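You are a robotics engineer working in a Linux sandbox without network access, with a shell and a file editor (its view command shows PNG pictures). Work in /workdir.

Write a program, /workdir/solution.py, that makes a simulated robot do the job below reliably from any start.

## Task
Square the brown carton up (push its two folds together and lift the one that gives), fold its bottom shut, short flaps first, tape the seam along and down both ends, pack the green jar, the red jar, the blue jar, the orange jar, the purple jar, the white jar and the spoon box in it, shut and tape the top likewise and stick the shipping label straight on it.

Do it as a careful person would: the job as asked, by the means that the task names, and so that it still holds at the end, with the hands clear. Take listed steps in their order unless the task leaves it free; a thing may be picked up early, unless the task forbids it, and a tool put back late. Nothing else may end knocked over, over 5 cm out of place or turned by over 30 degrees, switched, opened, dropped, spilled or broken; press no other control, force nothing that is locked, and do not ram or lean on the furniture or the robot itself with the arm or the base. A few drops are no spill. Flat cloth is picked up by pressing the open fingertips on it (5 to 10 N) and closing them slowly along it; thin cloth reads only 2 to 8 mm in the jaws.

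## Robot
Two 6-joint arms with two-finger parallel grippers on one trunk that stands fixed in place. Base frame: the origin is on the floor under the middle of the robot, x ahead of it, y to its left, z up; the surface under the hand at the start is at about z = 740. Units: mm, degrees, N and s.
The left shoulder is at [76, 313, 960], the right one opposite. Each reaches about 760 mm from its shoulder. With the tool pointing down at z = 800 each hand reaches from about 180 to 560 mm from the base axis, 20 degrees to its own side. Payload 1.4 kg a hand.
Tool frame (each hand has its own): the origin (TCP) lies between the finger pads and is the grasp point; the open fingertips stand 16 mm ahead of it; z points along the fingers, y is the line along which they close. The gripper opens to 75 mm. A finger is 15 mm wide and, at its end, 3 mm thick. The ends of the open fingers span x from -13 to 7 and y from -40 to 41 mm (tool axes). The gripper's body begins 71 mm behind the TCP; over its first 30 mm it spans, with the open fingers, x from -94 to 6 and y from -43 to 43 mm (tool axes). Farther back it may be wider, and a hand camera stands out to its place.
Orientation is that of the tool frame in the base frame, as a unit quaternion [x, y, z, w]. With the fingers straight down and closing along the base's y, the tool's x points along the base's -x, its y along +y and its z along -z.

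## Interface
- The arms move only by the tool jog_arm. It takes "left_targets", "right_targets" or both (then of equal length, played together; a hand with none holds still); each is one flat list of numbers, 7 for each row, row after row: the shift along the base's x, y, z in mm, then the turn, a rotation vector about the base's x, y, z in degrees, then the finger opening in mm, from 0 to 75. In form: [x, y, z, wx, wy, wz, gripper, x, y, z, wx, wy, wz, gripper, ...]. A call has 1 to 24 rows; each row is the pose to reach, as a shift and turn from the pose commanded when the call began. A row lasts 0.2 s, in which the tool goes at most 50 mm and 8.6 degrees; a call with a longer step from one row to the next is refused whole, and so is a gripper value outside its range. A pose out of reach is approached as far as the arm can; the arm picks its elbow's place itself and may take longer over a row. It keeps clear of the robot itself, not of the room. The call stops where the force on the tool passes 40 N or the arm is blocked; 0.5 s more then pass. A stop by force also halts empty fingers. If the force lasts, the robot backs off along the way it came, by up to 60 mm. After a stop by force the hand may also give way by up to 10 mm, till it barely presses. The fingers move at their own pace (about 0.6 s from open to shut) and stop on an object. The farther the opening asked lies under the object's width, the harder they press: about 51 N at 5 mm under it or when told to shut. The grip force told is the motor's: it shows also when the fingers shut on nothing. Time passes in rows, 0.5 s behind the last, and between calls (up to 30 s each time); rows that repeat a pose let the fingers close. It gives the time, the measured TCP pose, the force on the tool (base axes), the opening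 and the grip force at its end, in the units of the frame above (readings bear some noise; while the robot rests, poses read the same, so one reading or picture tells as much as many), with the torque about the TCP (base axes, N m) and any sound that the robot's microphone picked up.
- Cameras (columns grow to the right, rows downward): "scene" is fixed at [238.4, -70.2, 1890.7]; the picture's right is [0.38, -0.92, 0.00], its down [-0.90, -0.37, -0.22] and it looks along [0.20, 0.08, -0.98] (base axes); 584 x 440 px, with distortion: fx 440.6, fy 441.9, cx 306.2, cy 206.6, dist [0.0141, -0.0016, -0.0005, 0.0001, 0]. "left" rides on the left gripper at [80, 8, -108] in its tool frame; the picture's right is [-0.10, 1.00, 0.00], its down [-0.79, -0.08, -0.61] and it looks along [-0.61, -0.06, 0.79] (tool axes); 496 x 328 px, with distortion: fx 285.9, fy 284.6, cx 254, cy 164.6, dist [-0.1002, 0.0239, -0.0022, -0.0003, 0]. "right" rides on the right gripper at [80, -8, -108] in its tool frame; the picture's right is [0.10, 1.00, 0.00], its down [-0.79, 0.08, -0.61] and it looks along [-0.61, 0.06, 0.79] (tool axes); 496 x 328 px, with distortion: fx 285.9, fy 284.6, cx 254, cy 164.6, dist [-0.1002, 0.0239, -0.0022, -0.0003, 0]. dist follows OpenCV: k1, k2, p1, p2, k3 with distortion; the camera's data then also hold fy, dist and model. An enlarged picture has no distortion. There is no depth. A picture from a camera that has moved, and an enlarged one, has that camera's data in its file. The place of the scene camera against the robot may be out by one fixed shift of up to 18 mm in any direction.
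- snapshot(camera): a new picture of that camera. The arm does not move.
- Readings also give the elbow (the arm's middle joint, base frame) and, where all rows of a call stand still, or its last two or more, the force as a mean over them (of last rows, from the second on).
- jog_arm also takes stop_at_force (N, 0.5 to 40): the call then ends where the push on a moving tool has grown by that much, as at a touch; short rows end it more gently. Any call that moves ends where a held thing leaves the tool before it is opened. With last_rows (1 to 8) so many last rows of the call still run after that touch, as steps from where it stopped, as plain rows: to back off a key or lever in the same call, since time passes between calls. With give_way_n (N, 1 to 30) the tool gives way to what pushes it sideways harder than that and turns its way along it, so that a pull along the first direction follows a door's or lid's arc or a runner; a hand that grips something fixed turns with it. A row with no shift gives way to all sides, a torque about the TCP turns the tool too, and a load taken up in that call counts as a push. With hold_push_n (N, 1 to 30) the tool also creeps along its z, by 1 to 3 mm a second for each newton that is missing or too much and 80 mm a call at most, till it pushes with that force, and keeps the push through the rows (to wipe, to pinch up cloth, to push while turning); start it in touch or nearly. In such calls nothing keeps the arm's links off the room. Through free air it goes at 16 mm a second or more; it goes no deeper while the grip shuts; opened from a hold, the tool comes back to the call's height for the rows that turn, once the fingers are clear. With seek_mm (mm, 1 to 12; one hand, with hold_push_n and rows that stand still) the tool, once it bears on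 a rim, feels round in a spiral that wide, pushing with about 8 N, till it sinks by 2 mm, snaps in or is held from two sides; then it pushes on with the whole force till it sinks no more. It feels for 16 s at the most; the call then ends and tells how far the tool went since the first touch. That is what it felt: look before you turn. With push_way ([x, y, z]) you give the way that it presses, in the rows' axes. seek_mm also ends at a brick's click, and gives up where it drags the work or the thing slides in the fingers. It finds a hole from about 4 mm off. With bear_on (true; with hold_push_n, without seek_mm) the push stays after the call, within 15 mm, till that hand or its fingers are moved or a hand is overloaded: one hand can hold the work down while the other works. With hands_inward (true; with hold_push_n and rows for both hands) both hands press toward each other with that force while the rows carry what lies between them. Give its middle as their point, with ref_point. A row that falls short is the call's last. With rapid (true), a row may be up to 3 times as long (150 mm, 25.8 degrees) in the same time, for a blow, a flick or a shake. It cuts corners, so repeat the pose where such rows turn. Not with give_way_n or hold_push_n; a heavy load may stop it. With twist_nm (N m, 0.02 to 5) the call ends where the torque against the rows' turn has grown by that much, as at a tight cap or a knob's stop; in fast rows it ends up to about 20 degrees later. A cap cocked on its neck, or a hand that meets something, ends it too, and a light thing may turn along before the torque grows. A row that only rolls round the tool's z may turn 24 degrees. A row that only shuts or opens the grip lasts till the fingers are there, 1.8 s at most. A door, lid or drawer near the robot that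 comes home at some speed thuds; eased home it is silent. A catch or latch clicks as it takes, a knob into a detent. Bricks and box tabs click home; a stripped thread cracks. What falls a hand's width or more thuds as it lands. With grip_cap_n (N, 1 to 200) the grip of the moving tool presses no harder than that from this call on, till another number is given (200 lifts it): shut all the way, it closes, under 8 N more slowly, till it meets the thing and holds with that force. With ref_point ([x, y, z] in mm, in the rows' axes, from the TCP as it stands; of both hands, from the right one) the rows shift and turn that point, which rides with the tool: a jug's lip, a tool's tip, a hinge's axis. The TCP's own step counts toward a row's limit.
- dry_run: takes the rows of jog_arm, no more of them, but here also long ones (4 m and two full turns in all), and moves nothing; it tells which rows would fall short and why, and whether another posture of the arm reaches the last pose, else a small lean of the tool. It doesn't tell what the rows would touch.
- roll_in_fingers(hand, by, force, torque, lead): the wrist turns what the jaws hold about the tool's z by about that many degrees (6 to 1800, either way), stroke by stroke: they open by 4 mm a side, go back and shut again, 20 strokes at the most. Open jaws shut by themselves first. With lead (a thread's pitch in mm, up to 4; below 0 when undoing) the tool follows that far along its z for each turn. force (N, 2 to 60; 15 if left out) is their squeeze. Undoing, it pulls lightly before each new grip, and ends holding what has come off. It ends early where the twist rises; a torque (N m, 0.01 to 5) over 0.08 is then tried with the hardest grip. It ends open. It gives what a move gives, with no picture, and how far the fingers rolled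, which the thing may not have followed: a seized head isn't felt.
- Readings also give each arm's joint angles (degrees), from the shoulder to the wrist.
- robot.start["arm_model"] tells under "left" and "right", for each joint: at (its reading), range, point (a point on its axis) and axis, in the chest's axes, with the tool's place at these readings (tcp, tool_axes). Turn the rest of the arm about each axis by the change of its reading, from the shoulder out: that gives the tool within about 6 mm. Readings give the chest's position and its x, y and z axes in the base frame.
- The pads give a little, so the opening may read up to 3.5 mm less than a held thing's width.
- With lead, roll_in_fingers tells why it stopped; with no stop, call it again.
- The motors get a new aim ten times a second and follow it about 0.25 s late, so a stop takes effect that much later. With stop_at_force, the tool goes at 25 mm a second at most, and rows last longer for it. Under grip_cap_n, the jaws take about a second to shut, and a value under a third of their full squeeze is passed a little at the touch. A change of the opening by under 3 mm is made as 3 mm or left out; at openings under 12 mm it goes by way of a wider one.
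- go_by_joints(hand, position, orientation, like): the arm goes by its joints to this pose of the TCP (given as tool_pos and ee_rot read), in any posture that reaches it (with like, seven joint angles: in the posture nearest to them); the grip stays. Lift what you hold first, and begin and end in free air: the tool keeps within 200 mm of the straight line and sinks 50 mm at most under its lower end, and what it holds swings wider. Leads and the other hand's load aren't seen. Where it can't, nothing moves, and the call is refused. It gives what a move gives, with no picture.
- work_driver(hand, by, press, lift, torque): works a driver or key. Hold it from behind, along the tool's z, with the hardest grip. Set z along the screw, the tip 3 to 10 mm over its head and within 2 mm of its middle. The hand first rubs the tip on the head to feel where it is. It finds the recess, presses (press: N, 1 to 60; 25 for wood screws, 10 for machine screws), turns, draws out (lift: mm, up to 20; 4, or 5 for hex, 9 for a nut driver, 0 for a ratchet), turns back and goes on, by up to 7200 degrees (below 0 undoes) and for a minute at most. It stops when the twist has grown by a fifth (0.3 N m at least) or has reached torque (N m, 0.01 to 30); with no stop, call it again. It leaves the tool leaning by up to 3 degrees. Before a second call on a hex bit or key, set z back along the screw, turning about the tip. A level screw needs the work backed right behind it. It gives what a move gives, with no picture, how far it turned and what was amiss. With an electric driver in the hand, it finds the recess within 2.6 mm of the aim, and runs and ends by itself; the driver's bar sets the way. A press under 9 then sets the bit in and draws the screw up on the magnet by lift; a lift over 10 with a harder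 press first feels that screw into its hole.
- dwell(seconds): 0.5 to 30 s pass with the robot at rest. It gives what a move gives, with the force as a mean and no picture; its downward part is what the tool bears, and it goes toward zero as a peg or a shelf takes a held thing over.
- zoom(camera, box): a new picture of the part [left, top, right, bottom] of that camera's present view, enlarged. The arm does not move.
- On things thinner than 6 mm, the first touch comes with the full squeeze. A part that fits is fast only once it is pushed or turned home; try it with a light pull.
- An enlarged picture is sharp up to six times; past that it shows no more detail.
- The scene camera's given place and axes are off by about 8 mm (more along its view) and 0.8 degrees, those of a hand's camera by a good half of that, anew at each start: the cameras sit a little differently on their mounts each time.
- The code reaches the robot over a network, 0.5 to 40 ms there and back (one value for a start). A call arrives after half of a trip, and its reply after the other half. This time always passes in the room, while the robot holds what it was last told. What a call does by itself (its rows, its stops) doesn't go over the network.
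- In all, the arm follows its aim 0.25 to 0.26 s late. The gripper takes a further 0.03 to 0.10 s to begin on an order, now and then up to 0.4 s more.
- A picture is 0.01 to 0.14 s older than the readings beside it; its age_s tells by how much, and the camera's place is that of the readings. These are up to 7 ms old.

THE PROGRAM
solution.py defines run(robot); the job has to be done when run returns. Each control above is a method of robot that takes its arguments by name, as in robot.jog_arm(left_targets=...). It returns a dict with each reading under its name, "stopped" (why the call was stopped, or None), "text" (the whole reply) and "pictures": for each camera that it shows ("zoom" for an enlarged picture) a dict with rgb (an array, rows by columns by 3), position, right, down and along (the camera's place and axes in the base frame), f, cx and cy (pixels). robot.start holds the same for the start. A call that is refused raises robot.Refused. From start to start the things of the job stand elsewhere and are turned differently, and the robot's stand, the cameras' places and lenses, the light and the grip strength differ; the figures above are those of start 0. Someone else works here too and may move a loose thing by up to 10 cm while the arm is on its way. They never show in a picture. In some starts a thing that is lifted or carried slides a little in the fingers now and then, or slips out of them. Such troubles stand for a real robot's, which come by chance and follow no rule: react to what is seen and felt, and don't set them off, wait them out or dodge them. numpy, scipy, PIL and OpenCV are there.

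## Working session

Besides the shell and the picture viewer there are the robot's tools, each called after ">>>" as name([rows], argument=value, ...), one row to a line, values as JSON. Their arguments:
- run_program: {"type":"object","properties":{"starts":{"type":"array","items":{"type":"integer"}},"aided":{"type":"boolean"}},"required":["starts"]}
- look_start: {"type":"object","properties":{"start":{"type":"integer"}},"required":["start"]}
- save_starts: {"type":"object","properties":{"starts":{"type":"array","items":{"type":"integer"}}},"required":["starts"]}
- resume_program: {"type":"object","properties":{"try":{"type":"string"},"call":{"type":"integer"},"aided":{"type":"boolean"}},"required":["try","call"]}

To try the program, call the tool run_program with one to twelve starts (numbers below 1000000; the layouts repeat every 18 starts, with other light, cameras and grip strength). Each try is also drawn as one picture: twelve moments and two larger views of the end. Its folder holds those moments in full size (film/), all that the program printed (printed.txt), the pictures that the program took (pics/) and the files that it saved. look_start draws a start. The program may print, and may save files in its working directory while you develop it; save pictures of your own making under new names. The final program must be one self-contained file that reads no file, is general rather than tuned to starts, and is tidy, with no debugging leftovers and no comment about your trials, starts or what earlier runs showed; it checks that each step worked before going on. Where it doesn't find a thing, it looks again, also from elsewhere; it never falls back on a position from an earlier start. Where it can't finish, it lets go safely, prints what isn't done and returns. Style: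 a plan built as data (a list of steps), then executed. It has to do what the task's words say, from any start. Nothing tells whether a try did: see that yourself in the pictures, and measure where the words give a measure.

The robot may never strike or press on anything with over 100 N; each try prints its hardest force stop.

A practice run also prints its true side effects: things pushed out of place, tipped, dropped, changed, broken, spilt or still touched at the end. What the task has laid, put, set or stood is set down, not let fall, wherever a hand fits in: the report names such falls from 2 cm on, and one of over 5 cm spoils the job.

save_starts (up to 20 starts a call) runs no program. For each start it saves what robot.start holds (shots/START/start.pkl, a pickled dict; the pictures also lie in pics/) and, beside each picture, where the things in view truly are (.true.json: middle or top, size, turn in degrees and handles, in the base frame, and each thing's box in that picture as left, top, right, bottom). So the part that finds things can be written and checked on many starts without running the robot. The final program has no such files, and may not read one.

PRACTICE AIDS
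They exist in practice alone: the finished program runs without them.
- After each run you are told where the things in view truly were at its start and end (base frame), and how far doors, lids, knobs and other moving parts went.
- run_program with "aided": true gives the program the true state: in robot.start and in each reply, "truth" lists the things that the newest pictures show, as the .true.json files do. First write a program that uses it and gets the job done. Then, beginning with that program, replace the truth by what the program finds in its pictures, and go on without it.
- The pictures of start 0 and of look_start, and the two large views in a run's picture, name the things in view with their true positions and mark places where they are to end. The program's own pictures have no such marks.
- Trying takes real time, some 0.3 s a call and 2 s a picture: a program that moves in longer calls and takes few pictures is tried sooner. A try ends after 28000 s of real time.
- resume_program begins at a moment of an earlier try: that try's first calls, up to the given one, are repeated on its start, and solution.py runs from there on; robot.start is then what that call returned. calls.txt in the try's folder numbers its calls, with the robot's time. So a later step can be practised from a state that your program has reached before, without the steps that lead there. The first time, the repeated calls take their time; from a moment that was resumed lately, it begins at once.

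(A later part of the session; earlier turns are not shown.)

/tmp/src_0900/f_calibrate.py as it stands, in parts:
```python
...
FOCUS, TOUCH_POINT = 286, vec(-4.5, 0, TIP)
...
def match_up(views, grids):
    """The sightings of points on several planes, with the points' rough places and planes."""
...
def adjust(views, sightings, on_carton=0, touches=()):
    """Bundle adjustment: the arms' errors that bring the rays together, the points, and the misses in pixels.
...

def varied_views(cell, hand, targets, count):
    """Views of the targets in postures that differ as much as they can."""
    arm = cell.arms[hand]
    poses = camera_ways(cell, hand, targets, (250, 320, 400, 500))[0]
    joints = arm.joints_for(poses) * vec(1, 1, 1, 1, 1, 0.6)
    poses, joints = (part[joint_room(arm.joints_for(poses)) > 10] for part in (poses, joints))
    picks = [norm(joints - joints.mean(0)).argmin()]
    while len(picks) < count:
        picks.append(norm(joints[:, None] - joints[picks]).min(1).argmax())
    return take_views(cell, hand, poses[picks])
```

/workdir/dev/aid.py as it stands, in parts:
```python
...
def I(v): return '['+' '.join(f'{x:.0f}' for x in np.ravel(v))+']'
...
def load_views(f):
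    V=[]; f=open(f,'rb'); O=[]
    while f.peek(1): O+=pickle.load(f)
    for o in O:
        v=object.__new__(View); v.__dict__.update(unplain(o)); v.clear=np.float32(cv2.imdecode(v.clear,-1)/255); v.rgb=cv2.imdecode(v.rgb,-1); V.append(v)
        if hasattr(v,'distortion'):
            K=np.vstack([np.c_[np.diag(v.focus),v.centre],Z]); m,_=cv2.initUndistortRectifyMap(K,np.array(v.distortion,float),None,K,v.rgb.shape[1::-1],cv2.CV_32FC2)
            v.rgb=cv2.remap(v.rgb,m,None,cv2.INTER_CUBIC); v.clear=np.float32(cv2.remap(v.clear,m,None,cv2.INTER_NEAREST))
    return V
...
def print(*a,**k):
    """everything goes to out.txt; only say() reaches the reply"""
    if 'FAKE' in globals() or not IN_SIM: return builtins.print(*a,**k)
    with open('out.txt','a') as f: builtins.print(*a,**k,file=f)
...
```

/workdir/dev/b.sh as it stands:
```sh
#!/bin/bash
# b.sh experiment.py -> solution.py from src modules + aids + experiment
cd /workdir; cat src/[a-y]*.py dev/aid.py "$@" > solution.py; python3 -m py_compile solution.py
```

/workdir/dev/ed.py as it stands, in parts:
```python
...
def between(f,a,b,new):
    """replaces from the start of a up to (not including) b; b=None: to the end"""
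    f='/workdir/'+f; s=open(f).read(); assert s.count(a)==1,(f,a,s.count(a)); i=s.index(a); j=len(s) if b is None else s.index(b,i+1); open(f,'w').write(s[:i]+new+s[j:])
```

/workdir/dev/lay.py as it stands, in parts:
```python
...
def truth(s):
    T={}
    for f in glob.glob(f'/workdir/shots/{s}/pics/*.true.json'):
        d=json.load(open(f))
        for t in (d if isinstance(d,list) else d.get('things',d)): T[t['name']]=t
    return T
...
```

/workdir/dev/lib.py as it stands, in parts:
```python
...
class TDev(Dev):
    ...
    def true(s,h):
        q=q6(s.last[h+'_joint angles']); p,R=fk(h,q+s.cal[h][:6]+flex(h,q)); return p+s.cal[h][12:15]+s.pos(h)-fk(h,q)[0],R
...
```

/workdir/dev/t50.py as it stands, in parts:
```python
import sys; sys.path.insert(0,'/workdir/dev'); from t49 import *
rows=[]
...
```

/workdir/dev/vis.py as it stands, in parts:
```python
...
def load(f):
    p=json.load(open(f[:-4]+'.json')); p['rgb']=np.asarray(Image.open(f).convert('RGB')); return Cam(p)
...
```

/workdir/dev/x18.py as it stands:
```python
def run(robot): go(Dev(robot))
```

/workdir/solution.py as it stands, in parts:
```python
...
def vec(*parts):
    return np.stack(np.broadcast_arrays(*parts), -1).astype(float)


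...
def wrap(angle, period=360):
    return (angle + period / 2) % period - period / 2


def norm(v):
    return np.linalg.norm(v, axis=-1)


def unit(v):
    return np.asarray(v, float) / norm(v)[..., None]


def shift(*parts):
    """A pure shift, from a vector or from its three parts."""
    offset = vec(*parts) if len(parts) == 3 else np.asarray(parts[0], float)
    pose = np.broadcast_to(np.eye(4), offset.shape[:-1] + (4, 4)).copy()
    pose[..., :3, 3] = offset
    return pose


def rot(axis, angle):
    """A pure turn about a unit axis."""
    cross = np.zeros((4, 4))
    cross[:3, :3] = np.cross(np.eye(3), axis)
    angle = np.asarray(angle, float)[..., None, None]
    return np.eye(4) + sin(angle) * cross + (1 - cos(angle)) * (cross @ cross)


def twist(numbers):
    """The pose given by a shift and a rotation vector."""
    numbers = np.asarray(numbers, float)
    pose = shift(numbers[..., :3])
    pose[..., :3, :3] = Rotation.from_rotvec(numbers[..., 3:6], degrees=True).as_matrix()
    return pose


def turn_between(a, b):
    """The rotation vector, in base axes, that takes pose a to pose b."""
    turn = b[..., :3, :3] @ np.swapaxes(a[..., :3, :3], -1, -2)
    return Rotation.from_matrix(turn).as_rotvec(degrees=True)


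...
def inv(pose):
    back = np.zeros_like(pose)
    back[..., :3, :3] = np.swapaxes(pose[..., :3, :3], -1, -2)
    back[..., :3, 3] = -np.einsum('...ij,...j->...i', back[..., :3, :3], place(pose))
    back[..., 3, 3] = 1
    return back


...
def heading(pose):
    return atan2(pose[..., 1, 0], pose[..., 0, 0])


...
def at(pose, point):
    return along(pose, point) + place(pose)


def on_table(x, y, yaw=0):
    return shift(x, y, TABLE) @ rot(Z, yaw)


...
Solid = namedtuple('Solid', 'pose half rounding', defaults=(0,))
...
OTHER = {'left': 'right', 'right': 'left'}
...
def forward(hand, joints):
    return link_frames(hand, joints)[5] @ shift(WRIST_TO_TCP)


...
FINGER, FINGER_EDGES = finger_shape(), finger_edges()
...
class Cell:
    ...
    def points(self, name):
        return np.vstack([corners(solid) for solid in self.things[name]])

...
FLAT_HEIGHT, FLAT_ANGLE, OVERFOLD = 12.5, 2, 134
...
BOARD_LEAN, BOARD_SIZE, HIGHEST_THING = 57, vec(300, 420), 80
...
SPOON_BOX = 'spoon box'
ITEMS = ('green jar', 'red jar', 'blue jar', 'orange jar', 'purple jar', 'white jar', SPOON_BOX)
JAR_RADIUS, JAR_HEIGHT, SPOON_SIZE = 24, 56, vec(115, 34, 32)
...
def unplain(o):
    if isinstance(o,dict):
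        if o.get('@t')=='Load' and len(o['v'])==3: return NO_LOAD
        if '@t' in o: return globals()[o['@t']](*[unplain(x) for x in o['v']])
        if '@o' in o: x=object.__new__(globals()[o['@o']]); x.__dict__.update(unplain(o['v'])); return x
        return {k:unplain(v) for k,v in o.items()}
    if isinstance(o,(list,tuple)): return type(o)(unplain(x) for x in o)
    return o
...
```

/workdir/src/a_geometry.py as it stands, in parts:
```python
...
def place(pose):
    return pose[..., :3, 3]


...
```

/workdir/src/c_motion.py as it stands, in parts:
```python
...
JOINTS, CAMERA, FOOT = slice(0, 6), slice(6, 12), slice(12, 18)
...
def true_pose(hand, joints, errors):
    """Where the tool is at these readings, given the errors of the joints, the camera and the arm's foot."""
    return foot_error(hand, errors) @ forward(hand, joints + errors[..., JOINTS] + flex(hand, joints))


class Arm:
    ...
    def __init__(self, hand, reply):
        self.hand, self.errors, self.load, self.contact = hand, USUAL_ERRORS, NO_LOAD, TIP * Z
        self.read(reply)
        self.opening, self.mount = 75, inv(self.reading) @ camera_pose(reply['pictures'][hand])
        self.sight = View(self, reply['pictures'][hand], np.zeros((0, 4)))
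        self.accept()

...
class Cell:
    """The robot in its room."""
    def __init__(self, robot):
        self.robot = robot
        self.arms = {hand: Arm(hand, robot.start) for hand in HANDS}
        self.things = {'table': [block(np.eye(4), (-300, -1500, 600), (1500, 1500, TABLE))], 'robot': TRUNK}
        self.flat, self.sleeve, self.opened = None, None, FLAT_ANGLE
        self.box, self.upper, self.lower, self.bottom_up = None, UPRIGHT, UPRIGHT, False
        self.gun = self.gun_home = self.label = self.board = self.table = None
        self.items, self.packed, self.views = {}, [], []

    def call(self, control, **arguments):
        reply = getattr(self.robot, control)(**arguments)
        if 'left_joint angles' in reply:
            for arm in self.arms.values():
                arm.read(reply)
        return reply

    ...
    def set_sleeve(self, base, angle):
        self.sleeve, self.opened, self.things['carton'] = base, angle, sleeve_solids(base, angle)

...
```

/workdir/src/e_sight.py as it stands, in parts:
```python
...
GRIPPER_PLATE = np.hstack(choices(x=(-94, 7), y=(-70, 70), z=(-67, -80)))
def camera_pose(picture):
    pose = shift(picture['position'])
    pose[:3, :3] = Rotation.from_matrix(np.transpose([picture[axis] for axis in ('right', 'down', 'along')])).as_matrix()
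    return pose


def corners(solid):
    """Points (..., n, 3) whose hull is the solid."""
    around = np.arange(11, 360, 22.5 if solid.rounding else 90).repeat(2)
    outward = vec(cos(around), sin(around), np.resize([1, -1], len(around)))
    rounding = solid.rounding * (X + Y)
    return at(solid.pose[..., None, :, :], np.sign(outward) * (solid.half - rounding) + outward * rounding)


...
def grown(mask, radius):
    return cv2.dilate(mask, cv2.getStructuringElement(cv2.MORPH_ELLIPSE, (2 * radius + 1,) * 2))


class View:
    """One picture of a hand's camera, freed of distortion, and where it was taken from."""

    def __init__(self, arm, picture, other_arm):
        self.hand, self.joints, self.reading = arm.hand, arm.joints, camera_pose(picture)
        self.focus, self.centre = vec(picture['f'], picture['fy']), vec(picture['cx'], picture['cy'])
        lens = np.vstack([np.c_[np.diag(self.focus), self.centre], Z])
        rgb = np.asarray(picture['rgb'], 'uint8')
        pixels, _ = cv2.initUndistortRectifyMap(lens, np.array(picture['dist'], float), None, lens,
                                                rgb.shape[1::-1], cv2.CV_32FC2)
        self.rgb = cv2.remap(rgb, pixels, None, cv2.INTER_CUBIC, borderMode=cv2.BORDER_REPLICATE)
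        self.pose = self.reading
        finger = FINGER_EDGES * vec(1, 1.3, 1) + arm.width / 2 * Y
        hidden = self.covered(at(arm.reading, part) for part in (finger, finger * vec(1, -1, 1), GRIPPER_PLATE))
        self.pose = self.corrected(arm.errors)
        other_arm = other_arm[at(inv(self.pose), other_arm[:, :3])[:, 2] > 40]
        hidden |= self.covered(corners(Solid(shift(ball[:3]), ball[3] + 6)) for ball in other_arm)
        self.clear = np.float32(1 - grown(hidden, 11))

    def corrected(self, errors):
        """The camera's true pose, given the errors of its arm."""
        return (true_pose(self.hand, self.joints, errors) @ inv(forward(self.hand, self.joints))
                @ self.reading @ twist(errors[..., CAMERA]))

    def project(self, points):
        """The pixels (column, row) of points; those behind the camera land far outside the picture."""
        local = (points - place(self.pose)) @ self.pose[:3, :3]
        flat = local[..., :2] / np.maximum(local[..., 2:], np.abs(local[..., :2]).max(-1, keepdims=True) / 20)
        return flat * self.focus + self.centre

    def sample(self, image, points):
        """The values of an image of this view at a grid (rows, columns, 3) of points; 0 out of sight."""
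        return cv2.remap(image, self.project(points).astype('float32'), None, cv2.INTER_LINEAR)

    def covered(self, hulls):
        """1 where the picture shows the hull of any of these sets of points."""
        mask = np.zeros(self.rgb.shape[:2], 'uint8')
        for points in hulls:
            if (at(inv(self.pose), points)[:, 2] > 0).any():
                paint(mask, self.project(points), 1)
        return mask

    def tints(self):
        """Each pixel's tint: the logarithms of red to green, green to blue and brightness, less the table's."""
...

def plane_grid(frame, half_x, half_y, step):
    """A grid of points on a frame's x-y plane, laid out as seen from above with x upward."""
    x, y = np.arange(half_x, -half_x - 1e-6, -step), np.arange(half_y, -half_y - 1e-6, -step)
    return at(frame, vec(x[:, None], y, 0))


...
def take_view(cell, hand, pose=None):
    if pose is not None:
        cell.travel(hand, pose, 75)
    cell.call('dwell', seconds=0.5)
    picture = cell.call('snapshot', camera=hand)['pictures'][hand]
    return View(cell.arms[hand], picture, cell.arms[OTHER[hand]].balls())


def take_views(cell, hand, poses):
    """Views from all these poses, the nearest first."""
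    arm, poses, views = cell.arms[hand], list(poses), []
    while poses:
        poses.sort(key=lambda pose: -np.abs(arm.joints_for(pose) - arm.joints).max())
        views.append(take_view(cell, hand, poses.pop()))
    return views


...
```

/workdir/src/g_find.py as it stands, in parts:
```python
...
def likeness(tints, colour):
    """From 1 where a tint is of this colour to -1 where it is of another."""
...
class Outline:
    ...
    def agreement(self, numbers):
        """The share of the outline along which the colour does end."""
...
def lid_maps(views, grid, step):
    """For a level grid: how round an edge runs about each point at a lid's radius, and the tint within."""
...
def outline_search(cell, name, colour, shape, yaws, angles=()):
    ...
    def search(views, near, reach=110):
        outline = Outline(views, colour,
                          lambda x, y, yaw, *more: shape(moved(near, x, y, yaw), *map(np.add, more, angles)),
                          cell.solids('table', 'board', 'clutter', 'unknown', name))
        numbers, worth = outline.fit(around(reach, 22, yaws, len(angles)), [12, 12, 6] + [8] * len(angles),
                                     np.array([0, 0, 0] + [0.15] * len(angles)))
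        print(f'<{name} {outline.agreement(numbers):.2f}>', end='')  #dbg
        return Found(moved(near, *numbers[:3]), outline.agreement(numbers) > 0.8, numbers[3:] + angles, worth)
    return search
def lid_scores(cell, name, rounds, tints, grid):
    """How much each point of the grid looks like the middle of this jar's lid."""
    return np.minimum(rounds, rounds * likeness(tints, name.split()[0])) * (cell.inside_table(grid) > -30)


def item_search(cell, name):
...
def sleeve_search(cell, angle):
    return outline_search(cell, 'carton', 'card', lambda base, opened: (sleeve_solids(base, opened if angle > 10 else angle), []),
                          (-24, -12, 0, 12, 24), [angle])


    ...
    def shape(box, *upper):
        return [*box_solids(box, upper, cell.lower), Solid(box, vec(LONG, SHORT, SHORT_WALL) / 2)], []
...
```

```bash
cd /workdir; cat runs/059_start17/printed.txt | cut -c1-400 | head -30; grep -n "== 6" -A32 runs/059_start17/out.txt | cut -c1-200; sed -n 345,385p runs/059_start17/calls.txt | cut -c1-200
```

```text
FAILED 6 tape the bottom ['stopped in row 8 (right hand): the force on the tool passed ', 'the left hand slid off the lid', 'there is no room for the hands']
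53:== 6 tape the bottom [call 338 t=604 real 601]
54-stand -inf 1.72
55-carry [420 -20 860] [133] [np.float64(2.21), np.float64(2.18)]
56-[342] carried |L p[374 91 902] e[4 -2 1] F[ 1.3 -7.1 -1.5] w0 |R p[441 -123 903] e[-5 3 -0] F[-1.6  5.7  0.7] w0
57-     lw=89 rw=89 bbf=48? lbf=91 rbf=89 fbf=48? [327 -34 878] y-72 t90
58-[344] carried |L p[346 64 904] e[4 -1 2] F[ 3.7 -3.3  0.2] w0 |R p[496 -103 903] e[-5 1 -0] F[-4.2  4.9  0.6] w0
59-     lw=89 rw=89 bbf=48? lbf=91 rbf=89 fbf=48? [357 -67 878] y-47 t89
60-[346] carried |L p[346 63 887] e[5 -1 4] F[ 4.9 -8.5 -3.4] w0 |R p[496 -102 886] e[-4 1 1] F[-4.3  5.3  0.2] w0
61-     lw=89 rw=89 bbf=48? lbf=91 rbf=89 fbf=48? [357 -67 863] y-47 t90
62-   box [420 -21 860] [132] err [1 2 0] yaw -0.9 [94 48 88 49]     lw=89 rw=89? bbf=48? lbf=91? rbf=89 fbf=48 [357 -67 861] y-47 t90
63-gun turn 1.9983333333333335 [293 -421 769] [71]
64-gun check True [1 0 0]
65-[373] ['stopped in row 8 (right hand): the force on the tool passed its limit at 49 N (the readings are from after the stop); the commanded pose is now the me']
66-tape the bottom: stopped in row 8 (right hand): the force on the tool passed its limit at 49 N (the readings are from after the stop); the commanded pose is now the measured one
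67-   at play:500 < move:469 < lay_gun:1775 < tape_seam:2317 < attempt:2408 [373]
68-     lw=89 rw=89? bbf=48? lbf=91? rbf=89? fbf=48? [357 -67 861] y-47 t90
69-[380] ['stopped in row 2 (right hand): the force on the tool passed its limit at 41 N (the readings are from after the stop); the commanded pose is now the me']
70-letting go: stopped in row 2 (right hand): the force on the tool passed its limit at 41 N (the readings are from after the stop); the commanded pose is now the measured one
71-   box [420 -21 860] [132] err [1 2 0] yaw -0.8 [93 48 88 49]     lw=89 rw=89? bbf=48? lbf=91? rbf=89 fbf=48 [357 -67 861] y-47 t90
72-gun turn 1.9983333333333335 [293 -421 769] [71]
73-gun check True [1 1 0]
74-gun check True [-1 0 0]
75-tape [np.float64(2.03), np.float64(1.24)]
76-[423] borne |L p[357 45 907] e[-6 2 -3] F[  0.3   0.  -14.1] w42
77-     lw=88 rw=89? bbf=90 lbf=91 rbf=90 fbf=90 [357 -67 861] y-47 t90
78-1 roller [-116 5 -51] e [93] axis [-1 100 0] F [ 7.2 -1.1 -0. ] felt [ 6.8 -0.4 -0.3] w 21.9     lw=88 rw=89? bbf=90 lbf=91 rbf=90? fbf=90 [357 -67 861] y-47 t90
79-[431] ['heard: rip']
80-7 roller [-90 27 -2] e [75] axis [8 99 7] F [10.   2.2  1.7] felt [10.1  1.1 -3.5] w 22.2     lw=89 rw=89? bbf=90 lbf=91 rbf=90? fbf=90 [346 -56 873] y-47 t90
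81-9 roller [99 15 -13] e [53] axis [-0 100 5] F [-3.4 -6.8 -9.7] felt [ 3.2 -0.8 -1. ] w 21.9     lw=92 rw=92? bbf=53 lbf=90 rbf=89 fbf=53 [227 118 861] y-53 t90
82-[450] borne |L p[407 83 890] e[-1 8 -12] F[-1.3  1.7 -5.7] w0
83-tape the bottom: the left hand slid off the lid
84-   at expect:25 < bear_down:1819 < tape:1871 < tape_seam:2320 < attempt:2408 [450]
85-     lw=92? rw=92 bbf=85 lbf=90 rbf=89 fbf=53 [229 123 861] y-52 t90
345 616.5 s snapshot
346 618.0 s jog_arm
347 618.0 s snapshot
348 619.4 s jog_arm
349 622.4 s jog_arm
350 625.6 s jog_arm
351 627.9 s jog_arm
352 628.9 s dwell
353 628.9 s snapshot
354 631.1 s jog_arm
355 635.9 s jog_arm
356 636.9 s dwell
357 636.9 s snapshot
358 641.6 s jog_arm
359 644.8 s jog_arm
360 645.8 s dwell
361 645.8 s snapshot
362 650.4 s jog_arm
363 651.4 s dwell
364 651.5 s snapshot
365 656.9 s jog_arm
366 660.6 s jog_arm
367 661.6 s dwell
368 661.6 s snapshot
369 663.4 s jog_arm
370 664.9 s jog_arm
371 666.8 s jog_arm
372 669.6 s jog_arm
373 672.3 s jog_arm
374 672.3 s snapshot
375 673.6 s jog_arm
376 675.0 s jog_arm
377 676.1 s jog_arm
378 678.9 s jog_arm
379 681.1 s jog_arm
380 682.3 s jog_arm
381 684.5 s jog_arm
382 685.6 s dwell
383 685.6 s snapshot
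384 687.8 s jog_arm
385 692.9 s jog_arm
```

```bash
cd /workdir; ls runs/059_start17/pics | grep -E "^(36[0-9]|37[0-9]|38[0-9])" ; cat runs/059_start17/pics/374_scene.json | head -50; ls runs/059_start17/film; grep -h "STIFFNESS\|hardest" -r runs/05[6-9]*/printed.txt | head
```

```text
362_right.json
362_right.png
368_scene.json
368_scene.png
374_left.json
374_left.png
378_right.json
378_right.png
385_scene.json
385_scene.png
387_scene.json
387_scene.png
389_scene.json
389_scene.png
00_0s.png
01_56s.png
02_95s.png
03_175s.png
04_245s.png
05_377s.png
06_472s.png
07_577s.png
08_616s.png
09_709s.png
10_807s.png
11_887s.pngcat: runs/059_start17/pics/374_scene.json: No such file or directory
```

```bash
cd /workdir; ls runs/059_start17/pics | wc -l; ls runs/059_start17/pics | tr '\n' ' ' | cut -c1-1500; echo; cat > /tmp/v.py <<'EOF'
import sys; sys.path.insert(0,'/workdir'); from solution import *
V=load_views('/workdir/runs/059_start17/views.pkl')
for v in V:
    if 350<v.n<420 and 'red tape gun' in v.truth: print(v.n,v.hand,v.width,I(place(v.tool)),{k:x for k,x in v.truth['red tape gun'].items() if k in('centre','handles','yaw','tilt','foot_top_z')})
S=[v for v in V if 360<v.n<420]
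cv2.imwrite('/workdir/pics/m.png',np.vstack([np.hstack([v.rgb for v in S[i:i+3]]) for i in (0,3)])[...,::-1]); print([v.n for v in S])
EOF
python3 /tmp/v.py
```

```text
192
000_left.json 000_left.png 000_right.json 000_right.png 000_scene.json 000_scene.png 006_left.json 006_left.png 009_left.json 009_left.png 014_right.json 014_right.png 018_right.json 018_right.png 023_left.json 023_left.png 026_left.json 026_left.png 030_left.json 030_left.png 033_left.json 033_left.png 038_left.json 038_left.png 042_left.json 042_left.png 045_left.json 045_left.png 049_left.json 049_left.png 053_left.json 053_left.png 056_left.json 056_left.png 060_left.json 060_left.png 063_left.json 063_left.png 067_left.json 067_left.png 072_right.json 072_right.png 076_right.json 076_right.png 080_right.json 080_right.png 083_right.json 083_right.png 088_right.json 088_right.png 092_right.json 092_right.png 095_right.json 095_right.png 099_right.json 099_right.png 103_right.json 103_right.png 106_right.json 106_right.png 110_right.json 110_right.png 113_right.json 113_right.png 118_right.json 118_right.png 123_right.json 123_right.png 126_right.json 126_right.png 131_right.json 131_right.png 134_right.json 134_right.png 139_right.json 139_right.png 142_right.json 142_right.png 147_right.json 147_right.png 150_right.json 150_right.png 155_left.json 155_left.png 159_left.json 159_left.png 162_left.json 162_left.png 165_left.json 165_left.png 168_left.json 168_left.png 172_left.json 172_left.png 176_left.json 176_left.png 179_left.json 179_left.png 270_left.json 270_left.png 274_right.json 274_right.png 297_left.json 297_left.png 302_right.json 302_right.png 309_scene.json 

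361 right 75.0 [355 -272 959] {'centre': [411.0, -275.0, 769.0], 'yaw': 2.0, 'tilt': 0, 'foot_top_z': [740.0, 798.0], 'handles': [[318.0, -296.0, 769.0]]}
364 right 75.0 [391 -203 939] {'centre': [411.0, -275.0, 769.0], 'yaw': 2.0, 'tilt': 0, 'foot_top_z': [740.0, 798.0], 'handles': [[318.0, -296.0, 769.0]]}
368 right 50.0 [348 -294 836] {'centre': [411.0, -275.0, 769.0], 'yaw': 2.0, 'tilt': 0, 'foot_top_z': [740.0, 798.0], 'handles': [[318.0, -296.0, 769.0]]}
383 left 74.7 [320 98 1080] {'centre': [414.0, -272.0, 773.0], 'yaw': 2.0, 'tilt': 6, 'foot_top_z': [728.0, 817.0], 'handles': [[322.0, -293.0, 763.0]]}
391 right 75.0 [353 -272 954] {'centre': [412.0, -272.0, 769.0], 'yaw': 2.0, 'tilt': 0, 'foot_top_z': [740.0, 798.0], 'handles': [[319.0, -294.0, 769.0]]}
394 right 75.0 [387 -204 934] {'centre': [412.0, -272.0, 769.0], 'yaw': 2.0, 'tilt': 0, 'foot_top_z': [740.0, 798.0], 'handles': [[319.0, -294.0, 769.0]]}
398 right 50.0 [343 -291 833] {'centre': [412.0, -272.0, 769.0], 'yaw': 2.0, 'tilt': 0, 'foot_top_z': [740.0, 798.0], 'handles': [[319.0, -294.0, 769.0]]}
409 right 74.9 [272 -362 949] {'centre': [303.0, -317.0, 769.0], 'yaw': 71.0, 'tilt': 0, 'foot_top_z': [740.0, 798.0], 'handles': [[289.0, -411.0, 769.0]]}
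412 right 74.9 [321 -250 915] {'centre': [303.0, -317.0, 769.0], 'yaw': 71.0, 'tilt': 0, 'foot_top_z': [740.0, 798.0], 'handles': [[289.0, -411.0, 769.0]]}
417 right 49.8 [297 -386 834] {'centre': [303.0, -317.0, 769.0], 'yaw': 71.0, 'tilt': 0, 'foot_top_z': [740.0, 798.0], 'handles': [[289.0, -411.0, 769.0]]}
[361, 364, 368, 383, 387, 391, 394, 398, 409, 412, 417]
```

```bash
cd /workdir; ls runs/059_start17/pics | tr '\n' ' ' | cut -c1500-4000 | sed 's/[0-9]*_[a-z]*.json//g'; python3 - <<'EOF'
import cv2,glob,numpy as np
fs=sorted(glob.glob('/workdir/runs/059_start17/pics/*_scene.png'))
print(fs)
EOF
```

```text
 309_scene.png  311_scene.png  313_scene.png  319_left.png  323_right.png  331_scene.png  333_scene.png  335_scene.png  341_left.png  345_right.png  352_scene.png  358_left.png  362_right.png  368_scene.png  374_left.png  378_right.png  385_scene.png  387_scene.png  389_scene.png  395_left.png  399_right.png  403_right.png  407_right.png  411_right.png  417_scene.png  426_left.png  430_right.png  434_right.png  438_right.png  442_right.png  453_right.png  456_right.png  462_right.png  469_scene.png  475_zoom.png  479_zoom.png  485_zoom.png  497_scene.png  511_left.png  516_right.png  520_left.png  524_right.png  526_scene.png 
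['/workdir/runs/059_start17/pics/000_scene.png', '/workdir/runs/059_start17/pics/309_scene.png', '/workdir/runs/059_start17/pics/311_scene.png', '/workdir/runs/059_start17/pics/313_scene.png', '/workdir/runs/059_start17/pics/331_scene.png', '/workdir/runs/059_start17/pics/333_scene.png', '/workdir/runs/059_start17/pics/335_scene.png', '/workdir/runs/059_start17/pics/352_scene.png', '/workdir/runs/059_start17/pics/368_scene.png', '/workdir/runs/059_start17/pics/385_scene.png', '/workdir/runs/059_start17/pics/387_scene.png', '/workdir/runs/059_start17/pics/389_scene.png', '/workdir/runs/059_start17/pics/417_scene.png', '/workdir/runs/059_start17/pics/469_scene.png', '/workdir/runs/059_start17/pics/497_scene.png', '/workdir/runs/059_start17/pics/526_scene.png']
```

View /workdir/pics/m.png

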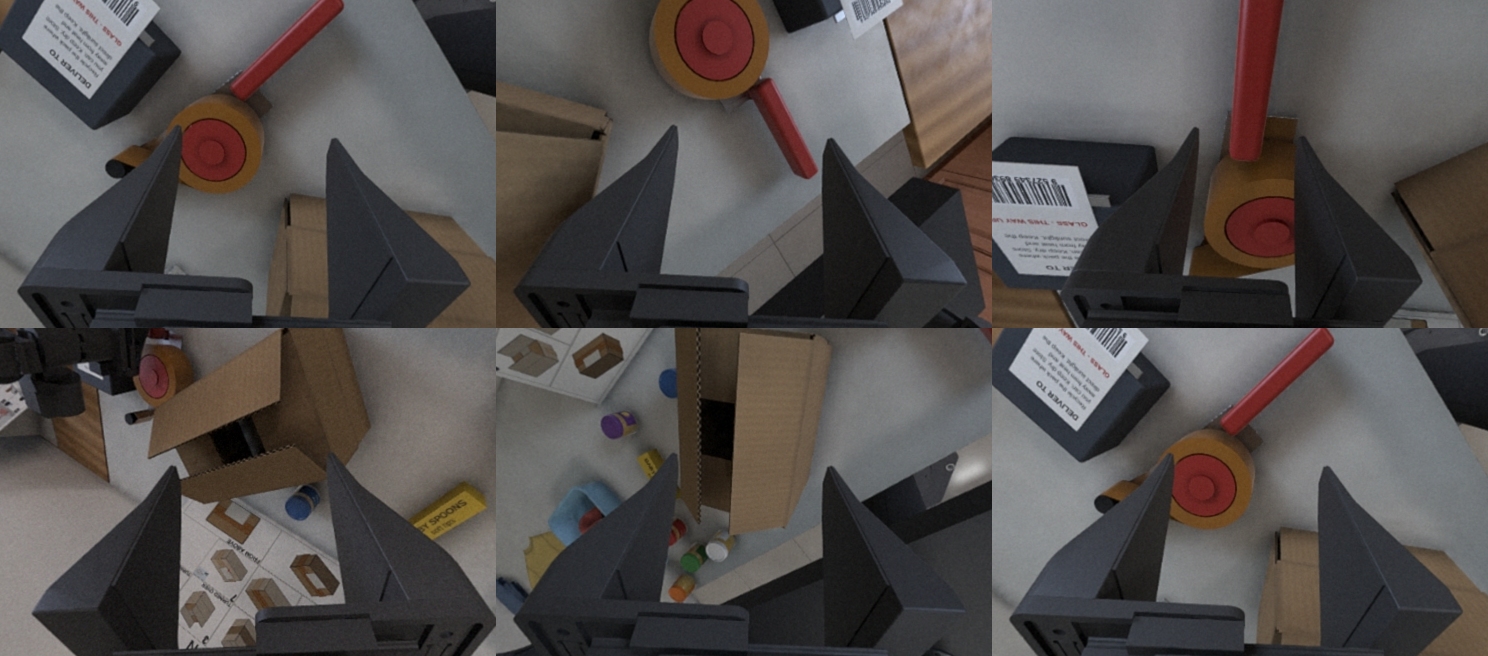

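```bash
cd /workdir; ls shots | tr '\n' ' '; cat > /tmp/e.py <<'EOF'
import sys; sys.path.insert(0,'/workdir/dev'); from ed import *
between('src/e_sight.py',"class View:","    def project(self, points):",'''class View:
    """One picture, freed of distortion, and where it was taken from. `clear` is 0 where the robot is in the way."""

    def __init__(self, picture):
        self.pose = self.reading = camera_pose(picture)
        self.focus, self.centre = vec(picture['f'], picture['fy']), vec(picture['cx'], picture['cy'])
        lens = np.vstack([np.c_[np.diag(self.focus), self.centre], Z])
        rgb = np.asarray(picture['rgb'], 'uint8')
        pixels, _ = cv2.initUndistortRectifyMap(lens, np.array(picture['dist'], float), None, lens,
                                                rgb.shape[1::-1], cv2.CV_32FC2)
        self.rgb = cv2.remap(rgb, pixels, None, cv2.INTER_CUBIC, borderMode=cv2.BORDER_REPLICATE)
        self.clear = np.ones(rgb.shape[:2], 'float32')

    def hide(self, hulls, margin):
        self.clear = self.clear * (1 - grown(self.covered(hulls), margin))

    def hide_balls(self, balls, margin):
        balls = balls[at(inv(self.pose), balls[:, :3])[:, 2] > 40]
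        self.hide(corners(Solid(shift(balls[:, :3]), balls[:, None, 3:] + 6)), margin)

''')
sub('src/e_sight.py',"def plane_grid(frame",'''class HandView(View):
    def __init__(self, arm, picture):
        super().__init__(picture)
        self.hand, self.joints = arm.hand, arm.joints
        finger = FINGER_EDGES * vec(1, 1.3, 1) + arm.width / 2 * Y
        self.hide((at(arm.reading, part) for part in (finger, finger * vec(1, -1, 1), GRIPPER_PLATE)), 11)
        self.pose = self.corrected(arm.errors)

    def corrected(self, errors):
        """The camera's true pose, given the errors of its arm."""
        return (true_pose(self.hand, self.joints, errors) @ inv(forward(self.hand, self.joints))
                @ self.reading @ twist(errors[..., CAMERA]))


def overview(cell):
    """A view from the fixed camera above the table."""
    view = View(cell.call('snapshot', camera='scene')['pictures']['scene'])
    view.pose = cell.scene_error @ view.reading
    for arm in cell.arms.values():
        view.hide_balls(arm.balls(arm.pose), 2)
    return view


def plane_grid(frame''')
between('src/e_sight.py',"    picture = cell.call('snapshot', camera=hand)","def take_views",'''    view = HandView(cell.arms[hand], cell.call('snapshot', camera=hand)['pictures'][hand])
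    view.hide_balls(cell.arms[OTHER[hand]].balls(), 11)
    return view


''')
sub('src/c_motion.py',"View(self, reply['pictures'][hand], np.zeros((0, 4)))","HandView(self, reply['pictures'][hand])")
sub('src/c_motion.py',"        self.items, self.packed, self.views = {}, [], []\n","        self.items, self.packed, self.views, self.scene_error = {}, [], [], np.eye(4)\n")
sub('src/g_find.py',"outline.agreement(numbers) > 0.8","outline.agreement(numbers) > 0.66")
sub('dev/aid.py',"v=object.__new__(View)","v=object.__new__(HandView if 'hand' in o else View)")
EOF
python3 /tmp/e.py; dev/b.sh dev/x18.py
cat > dev/t51.py <<'EOF'
import sys,glob,pickle,time,json; sys.path.insert(0,'/workdir')
from solution import *
import solution as S
ims=[]
for s in range(18):
    f=f'/workdir/shots/{s}/start.pkl'
    if not glob.glob(f): continue
    st=pickle.load(open(f,'rb')); T={t['name']:t for t in (lambda j:j if isinstance(j,list) else j['things'])(json.load(open(glob.glob(f'/workdir/shots/{s}/pics/*scene.true.json')[0])))}
    class R: start=st
    d=Cell(R); v=View(st['pictures']['scene'])
    for a in d.arms.values(): v.hide_balls(a.balls(a.pose),2)
    if 'brown carton' not in T: continue
    c=T['brown carton']; d.set_sleeve(on_table(*c['centre'][:2],c['yaw']+90),2); d.table=np.array([[0,-900],[900,900]])
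    F=sleeve_search(d,2)([v],d.sleeve,44); E=d.sleeve@inv(F.pose); v.pose=E@v.reading; o=f'{s} {I(place(F.pose-d.sleeve))} {wrap(heading(E)):.1f} '
    for n in ITEMS:
        if n not in T: o+=' --'; continue
        P=on_table(*T[n]['centre'][:2],T[n].get('yaw',0))
        if n==SPOON_BOX: F=item_search(d,n)([v],P,0); o+=I(place(F.pose-P)[:2]); continue
        g=plane_grid(shift(place(P)+JAR_HEIGHT*Z),40,40,2); sc=lid_scores(d,n,*lid_maps([v],g,2),g); o+=f' {n[0]}{sc.max():.2f}{I((g.reshape(-1,3)[sc.argmax()]-place(P))[:2])}c{v.sample(v.clear,g[10:-10,10:-10]).mean():.1f}'
    print(o)
    if s in(0,3,7,14): im=v.rgb.copy(); im[v.clear==0]=im[v.clear==0]*.6+np.array([80,0,0]); im[likeness(v.tints(),'card')>0]=(0,200,0); ims.append(im)
cv2.imwrite('/workdir/pics/m.png',np.vstack([np.hstack(ims[:2]),np.hstack(ims[2:4])])[...,::-1])
EOF
python3 dev/t51.py 2>&1 | tail -22
```

```text
0 1 10 11 12 13 14 15 16 17 2 3 4 5 6 7 8 9 <carton 0.58><spoon box 0.89>4 [3 -19 0] 0.0  g0.01[-4 -18]c0.4 r-0.00[40 40]c0.0 b0.27[-12 -20]c1.0 o0.21[-14 -10]c1.0 p-0.00[40 40]c0.0 w0.00[40 40]c0.0[-11 -12]
<carton 0.74><spoon box 0.92>5 [-25 -17 0] -1.6  g0.90[-4 -4]c1.0 r0.94[2 -6]c1.0 b0.93[2 0]c1.0 o0.83[-6 -2]c1.0 p0.92[-12 2]c1.0 w0.72[-6 -8]c1.0[6 0]
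<carton 0.92><spoon box 0.73>6 [1 9 0] -0.8  g0.01[6 0]c0.3 r0.00[8 -4]c0.0 b0.00[2 -20]c0.0 o0.00[-10 -24]c0.3 p0.35[4 -6]c1.0 w0.00[40 40]c0.0[8 7]
<carton 0.83><spoon box 0.90>7 [-9 4 0] -0.3  g0.21[6 -30]c0.6 r-0.00[40 40]c0.0 b-0.00[40 40]c0.0 o0.43[10 0]c1.0 p0.85[-2 -16]c1.0 w0.50[4 -10]c1.0[6 -12]
<carton 0.85><spoon box 0.00>8 [26 2 0] 0.0  g0.88[-4 4]c1.0 r0.92[-4 6]c1.0 b0.90[-2 4]c1.0 o0.84[-2 2]c1.0 p0.88[-2 2]c1.0 w0.75[-4 6]c1.0[0 0]
<carton 0.85><spoon box 0.81>9 [-18 31 0] -1.1  g-0.00[40 40]c0.0 r-0.00[40 40]c0.0 b-0.00[40 40]c0.0 o0.22[2 0]c1.0 p0.48[0 -6]c1.0 w0.00[40 40]c0.0[0 10]
<carton 0.89><spoon box 0.93>10 [15 -22 0] -1.1  g0.53[-6 12]c0.5 r0.92[-2 8]c1.0 b0.49[-2 12]c0.7 o0.86[0 6]c1.0 p0.01[-6 16]c0.1 w0.65[2 0]c1.0[4 0]
<carton 0.84><spoon box 0.87>11 [5 -14 0] -1.7  g0.73[6 -2]c1.0 r0.66[10 -2]c1.0 b0.88[2 0]c1.0 o0.76[4 -2]c1.0 p0.88[-4 0]c1.0 w0.49[2 -8]c1.0[0 6]
<carton 0.77><spoon box 0.74>12 [-3 -18 0] -5.2  g0.67[16 26]c1.0 r0.91[16 18]c1.0 b0.69[8 24]c1.0 o0.80[22 6]c1.0 p0.85[12 -6]c1.0 w0.61[6 4]c1.0[-12 -4]
<carton 0.84><spoon box 0.90>13 [0 -7 0] 0.0  g0.75[-10 6]c1.0 r0.90[-12 10]c1.0 b0.21[-18 24]c0.4 o0.80[-12 8]c1.0 p0.58[-10 12]c0.9 w0.67[-12 8]c1.0[-12 6]
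<carton 0.88><spoon box 0.66>14 [16 -7 0] 0.0  g0.59[-2 -2]c1.0 r0.63[0 -2]c1.0 b0.86[2 -8]c1.0 o0.39[6 2]c1.0 p0.52[2 -4]c1.0 w0.46[4 2]c1.0[6 20]
<carton 0.90><spoon box 0.88>15 [20 -43 0] 0.8  g0.00[-40 32]c1.0 r0.27[-22 40]c1.0 b-0.00[40 40]c0.0 o-0.00[40 40]c0.0 p0.01[-24 40]c0.3 w0.00[22 36]c0.0[-24 46]
<carton 0.96><spoon box 0.91>16 [4 11 0] -1.1  g-0.00[40 40]c0.0 r0.00[12 -2]c0.0 b0.50[6 -2]c1.0 o0.34[6 2]c1.0 p0.32[2 -4]c1.0 w0.00[40 40]c0.0[9 6]
<carton 0.96><spoon box 0.00>17 [-16 8 0] 0.0  g-0.00[40 40]c0.0 r-0.00[40 40]c0.0 b0.52[0 -12]c1.0 o-0.00[40 40]c0.0 p0.31[2 -12]c1.0 w0.02[12 -10]c0.5[3 0]
Traceback (most recent call last):
  File "/workdir/dev/t51.py", line 22, in <module>
    cv2.imwrite('/workdir/pics/m.png',np.vstack([np.hstack(ims[:2]),np.hstack(ims[2:4])])[...,::-1])
                                      ~~~~~~~~~^^^^^^^^^^^^^^^^^^^^^^^^^^^^^^^^^^^^^^^^^^
ValueError: all the input array dimensions except for the concatenation axis must match exactly, but along dimension 1, the array at index 0 has size 1168 and the array at index 1 has size 584
```

```bash
cd /workdir; cat > /tmp/e.py <<'EOF'
import sys; sys.path.insert(0,'/workdir/dev'); from ed import *
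sub('src/f_calibrate.py',"def varied_views(",'''def scene_error(view, rays, points):
    """How the fixed camera's true pose differs from its given one, from its rays to known points."""
    def misses(numbers):
        seen = unit(at(inv(view.reading @ twist(numbers)), points))
        return np.r_[FOCUS * (seen - rays).ravel(), numbers / vec(30, 30, 30, 2, 2, 2)]

    numbers = np.zeros(6)
    for scale in (10, 2, 0.3):
        numbers = least_squares(misses, numbers, loss='cauchy', f_scale=scale).x
    return view.reading @ twist(numbers) @ inv(view.reading)


def varied_views(''')
EOF
python3 /tmp/e.py; dev/b.sh dev/x18.py
cat > dev/t52.py <<'EOF'
import sys,glob,pickle,time,json; sys.path.insert(0,'/workdir')
from solution import *
import solution as S
S.print=lambda *a,**k:None
for s in map(int,sys.argv[1:]):
    run=glob.glob(f'/workdir/runs/059_start{s}')[0]
    d=object.__new__(Dev); d.__dict__.update(unplain(pickle.load(open(f'{run}/state_3.pkl','rb'))))
    V=load_views(run+'/views.pkl')[:30]
    for v in V: v.pose=v.corrected(d.arms[v.hand].errors)
    p=json.load(open(run+'/pics/000_scene.json')); p['rgb']=cv2.imread(run+'/pics/000_scene.png')[...,::-1].copy(); v=View(p)
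    d0=object.__new__(Dev); d0.__dict__.update(unplain(pickle.load(open(f'{run}/state_0.pkl','rb'))))
    for a in d0.arms.values(): v.hide_balls(a.balls(a.pose),2)
    board=d.board@rot(Y,-BOARD_LEAN)@shift(150,0,0)
    si=match_up(V+[v],[plane_grid(d.sleeve@shift(0,-75,FLAT_HEIGHT),160,230,.8),plane_grid(board,200,300,.8)])
    own=si.view==len(V); s2=si._replace(view=si.view[~own],point=si.point[~own],ray=si.ray[~own])
    e,P,m=adjust(V,s2); 
    E=scene_error(v,si.ray[own],P[si.point[own]]); v.pose=E@v.reading
    o=f'{s} n={own.sum()} {np.bincount(si.plane[si.point[own]])} shift{I(place(v.pose-v.reading))} turn{turn_between(v.reading,v.pose)}'
    for n in ITEMS:
        Q=d.items[n]
        if n==SPOON_BOX: F=item_search(d,n)([v],Q); o+=I(place(F.pose-Q)[:2])+str(F.sure); continue
        g=plane_grid(shift(place(Q)+JAR_HEIGHT*Z),126,126,2); sc=lid_scores(d,n,*lid_maps([v],g,2),g); far=norm(g-g[63,63])>15
        o+=f' {n[0]}{sc[~far].max():.2f}{I((g[~far][sc[~far].argmax()]-place(Q))[:2])}/{sc[far].max():.2f}'
    F=sleeve_search(d,2)([v],d.sleeve,22); print(o,'flat',I(place(F.pose-d.sleeve)))
EOF
sed -i 's/^S.print=.*/S.print=lambda *a,**k:None; print=builtins.print/' dev/t52.py; python3 dev/t52.py 1 14 15 16 17 2>&1 | tail -22
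```

```text
1 n=221 [  0 221] shift[15 -16 2] turn[ 0.1 -0.5  0.4] g0.27[-4 12]/0.48 r0.86[-2 -2]/0.50 b0.88[0 0]/0.40 o0.86[0 -4]/0.57 p0.40[2 0]/0.30 w0.36[0 0]/0.32[0 -5]True flat [1 -9 0]
14 n=308 [ 73 235] shift[-20 24 -20] turn[ 0.2 -0.3  0. ] g0.60[2 -6]/0.48 r0.63[2 -6]/0.39 b0.88[0 -6]/0.48 o0.37[2 -2]/0.37 p0.52[-2 -8]/0.38 w0.45[2 0]/0.37[1 -2]True flat [0 6 0]
15 n=265 [ 11 254] shift[2 1 7] turn[-0.1  0.   0.1] g0.89[0 0]/0.46 r0.95[-2 0]/0.44 b-0.00[14 4]/-0.00 o0.26[-8 12]/0.37 p0.91[-2 0]/0.34 w0.00[14 4]/0.24[0 -3]True flat [0 9 0]
16 n=294 [ 89 205] shift[-6 12 -1] turn[-0.7  0.4 -0.8] g-0.00[14 4]/-0.00 r0.00[12 -6]/0.00 b0.56[-2 -8]/0.39 o0.37[-2 -10]/0.40 p0.38[-2 -8]/0.31 w0.00[14 4]/0.07[0 -0]True flat [2 6 0]
17 n=279 [ 99 180] shift[18 5 -0] turn[-0.4  0.5 -0.5] g-0.00[14 4]/-0.00 r-0.00[14 4]/-0.00 b0.57[-6 -12]/0.55 o-0.00[14 4]/-0.00 p0.34[-4 -14]/0.33 w0.02[8 -10]/0.10[-6 0]False flat [-4 5 0]
```

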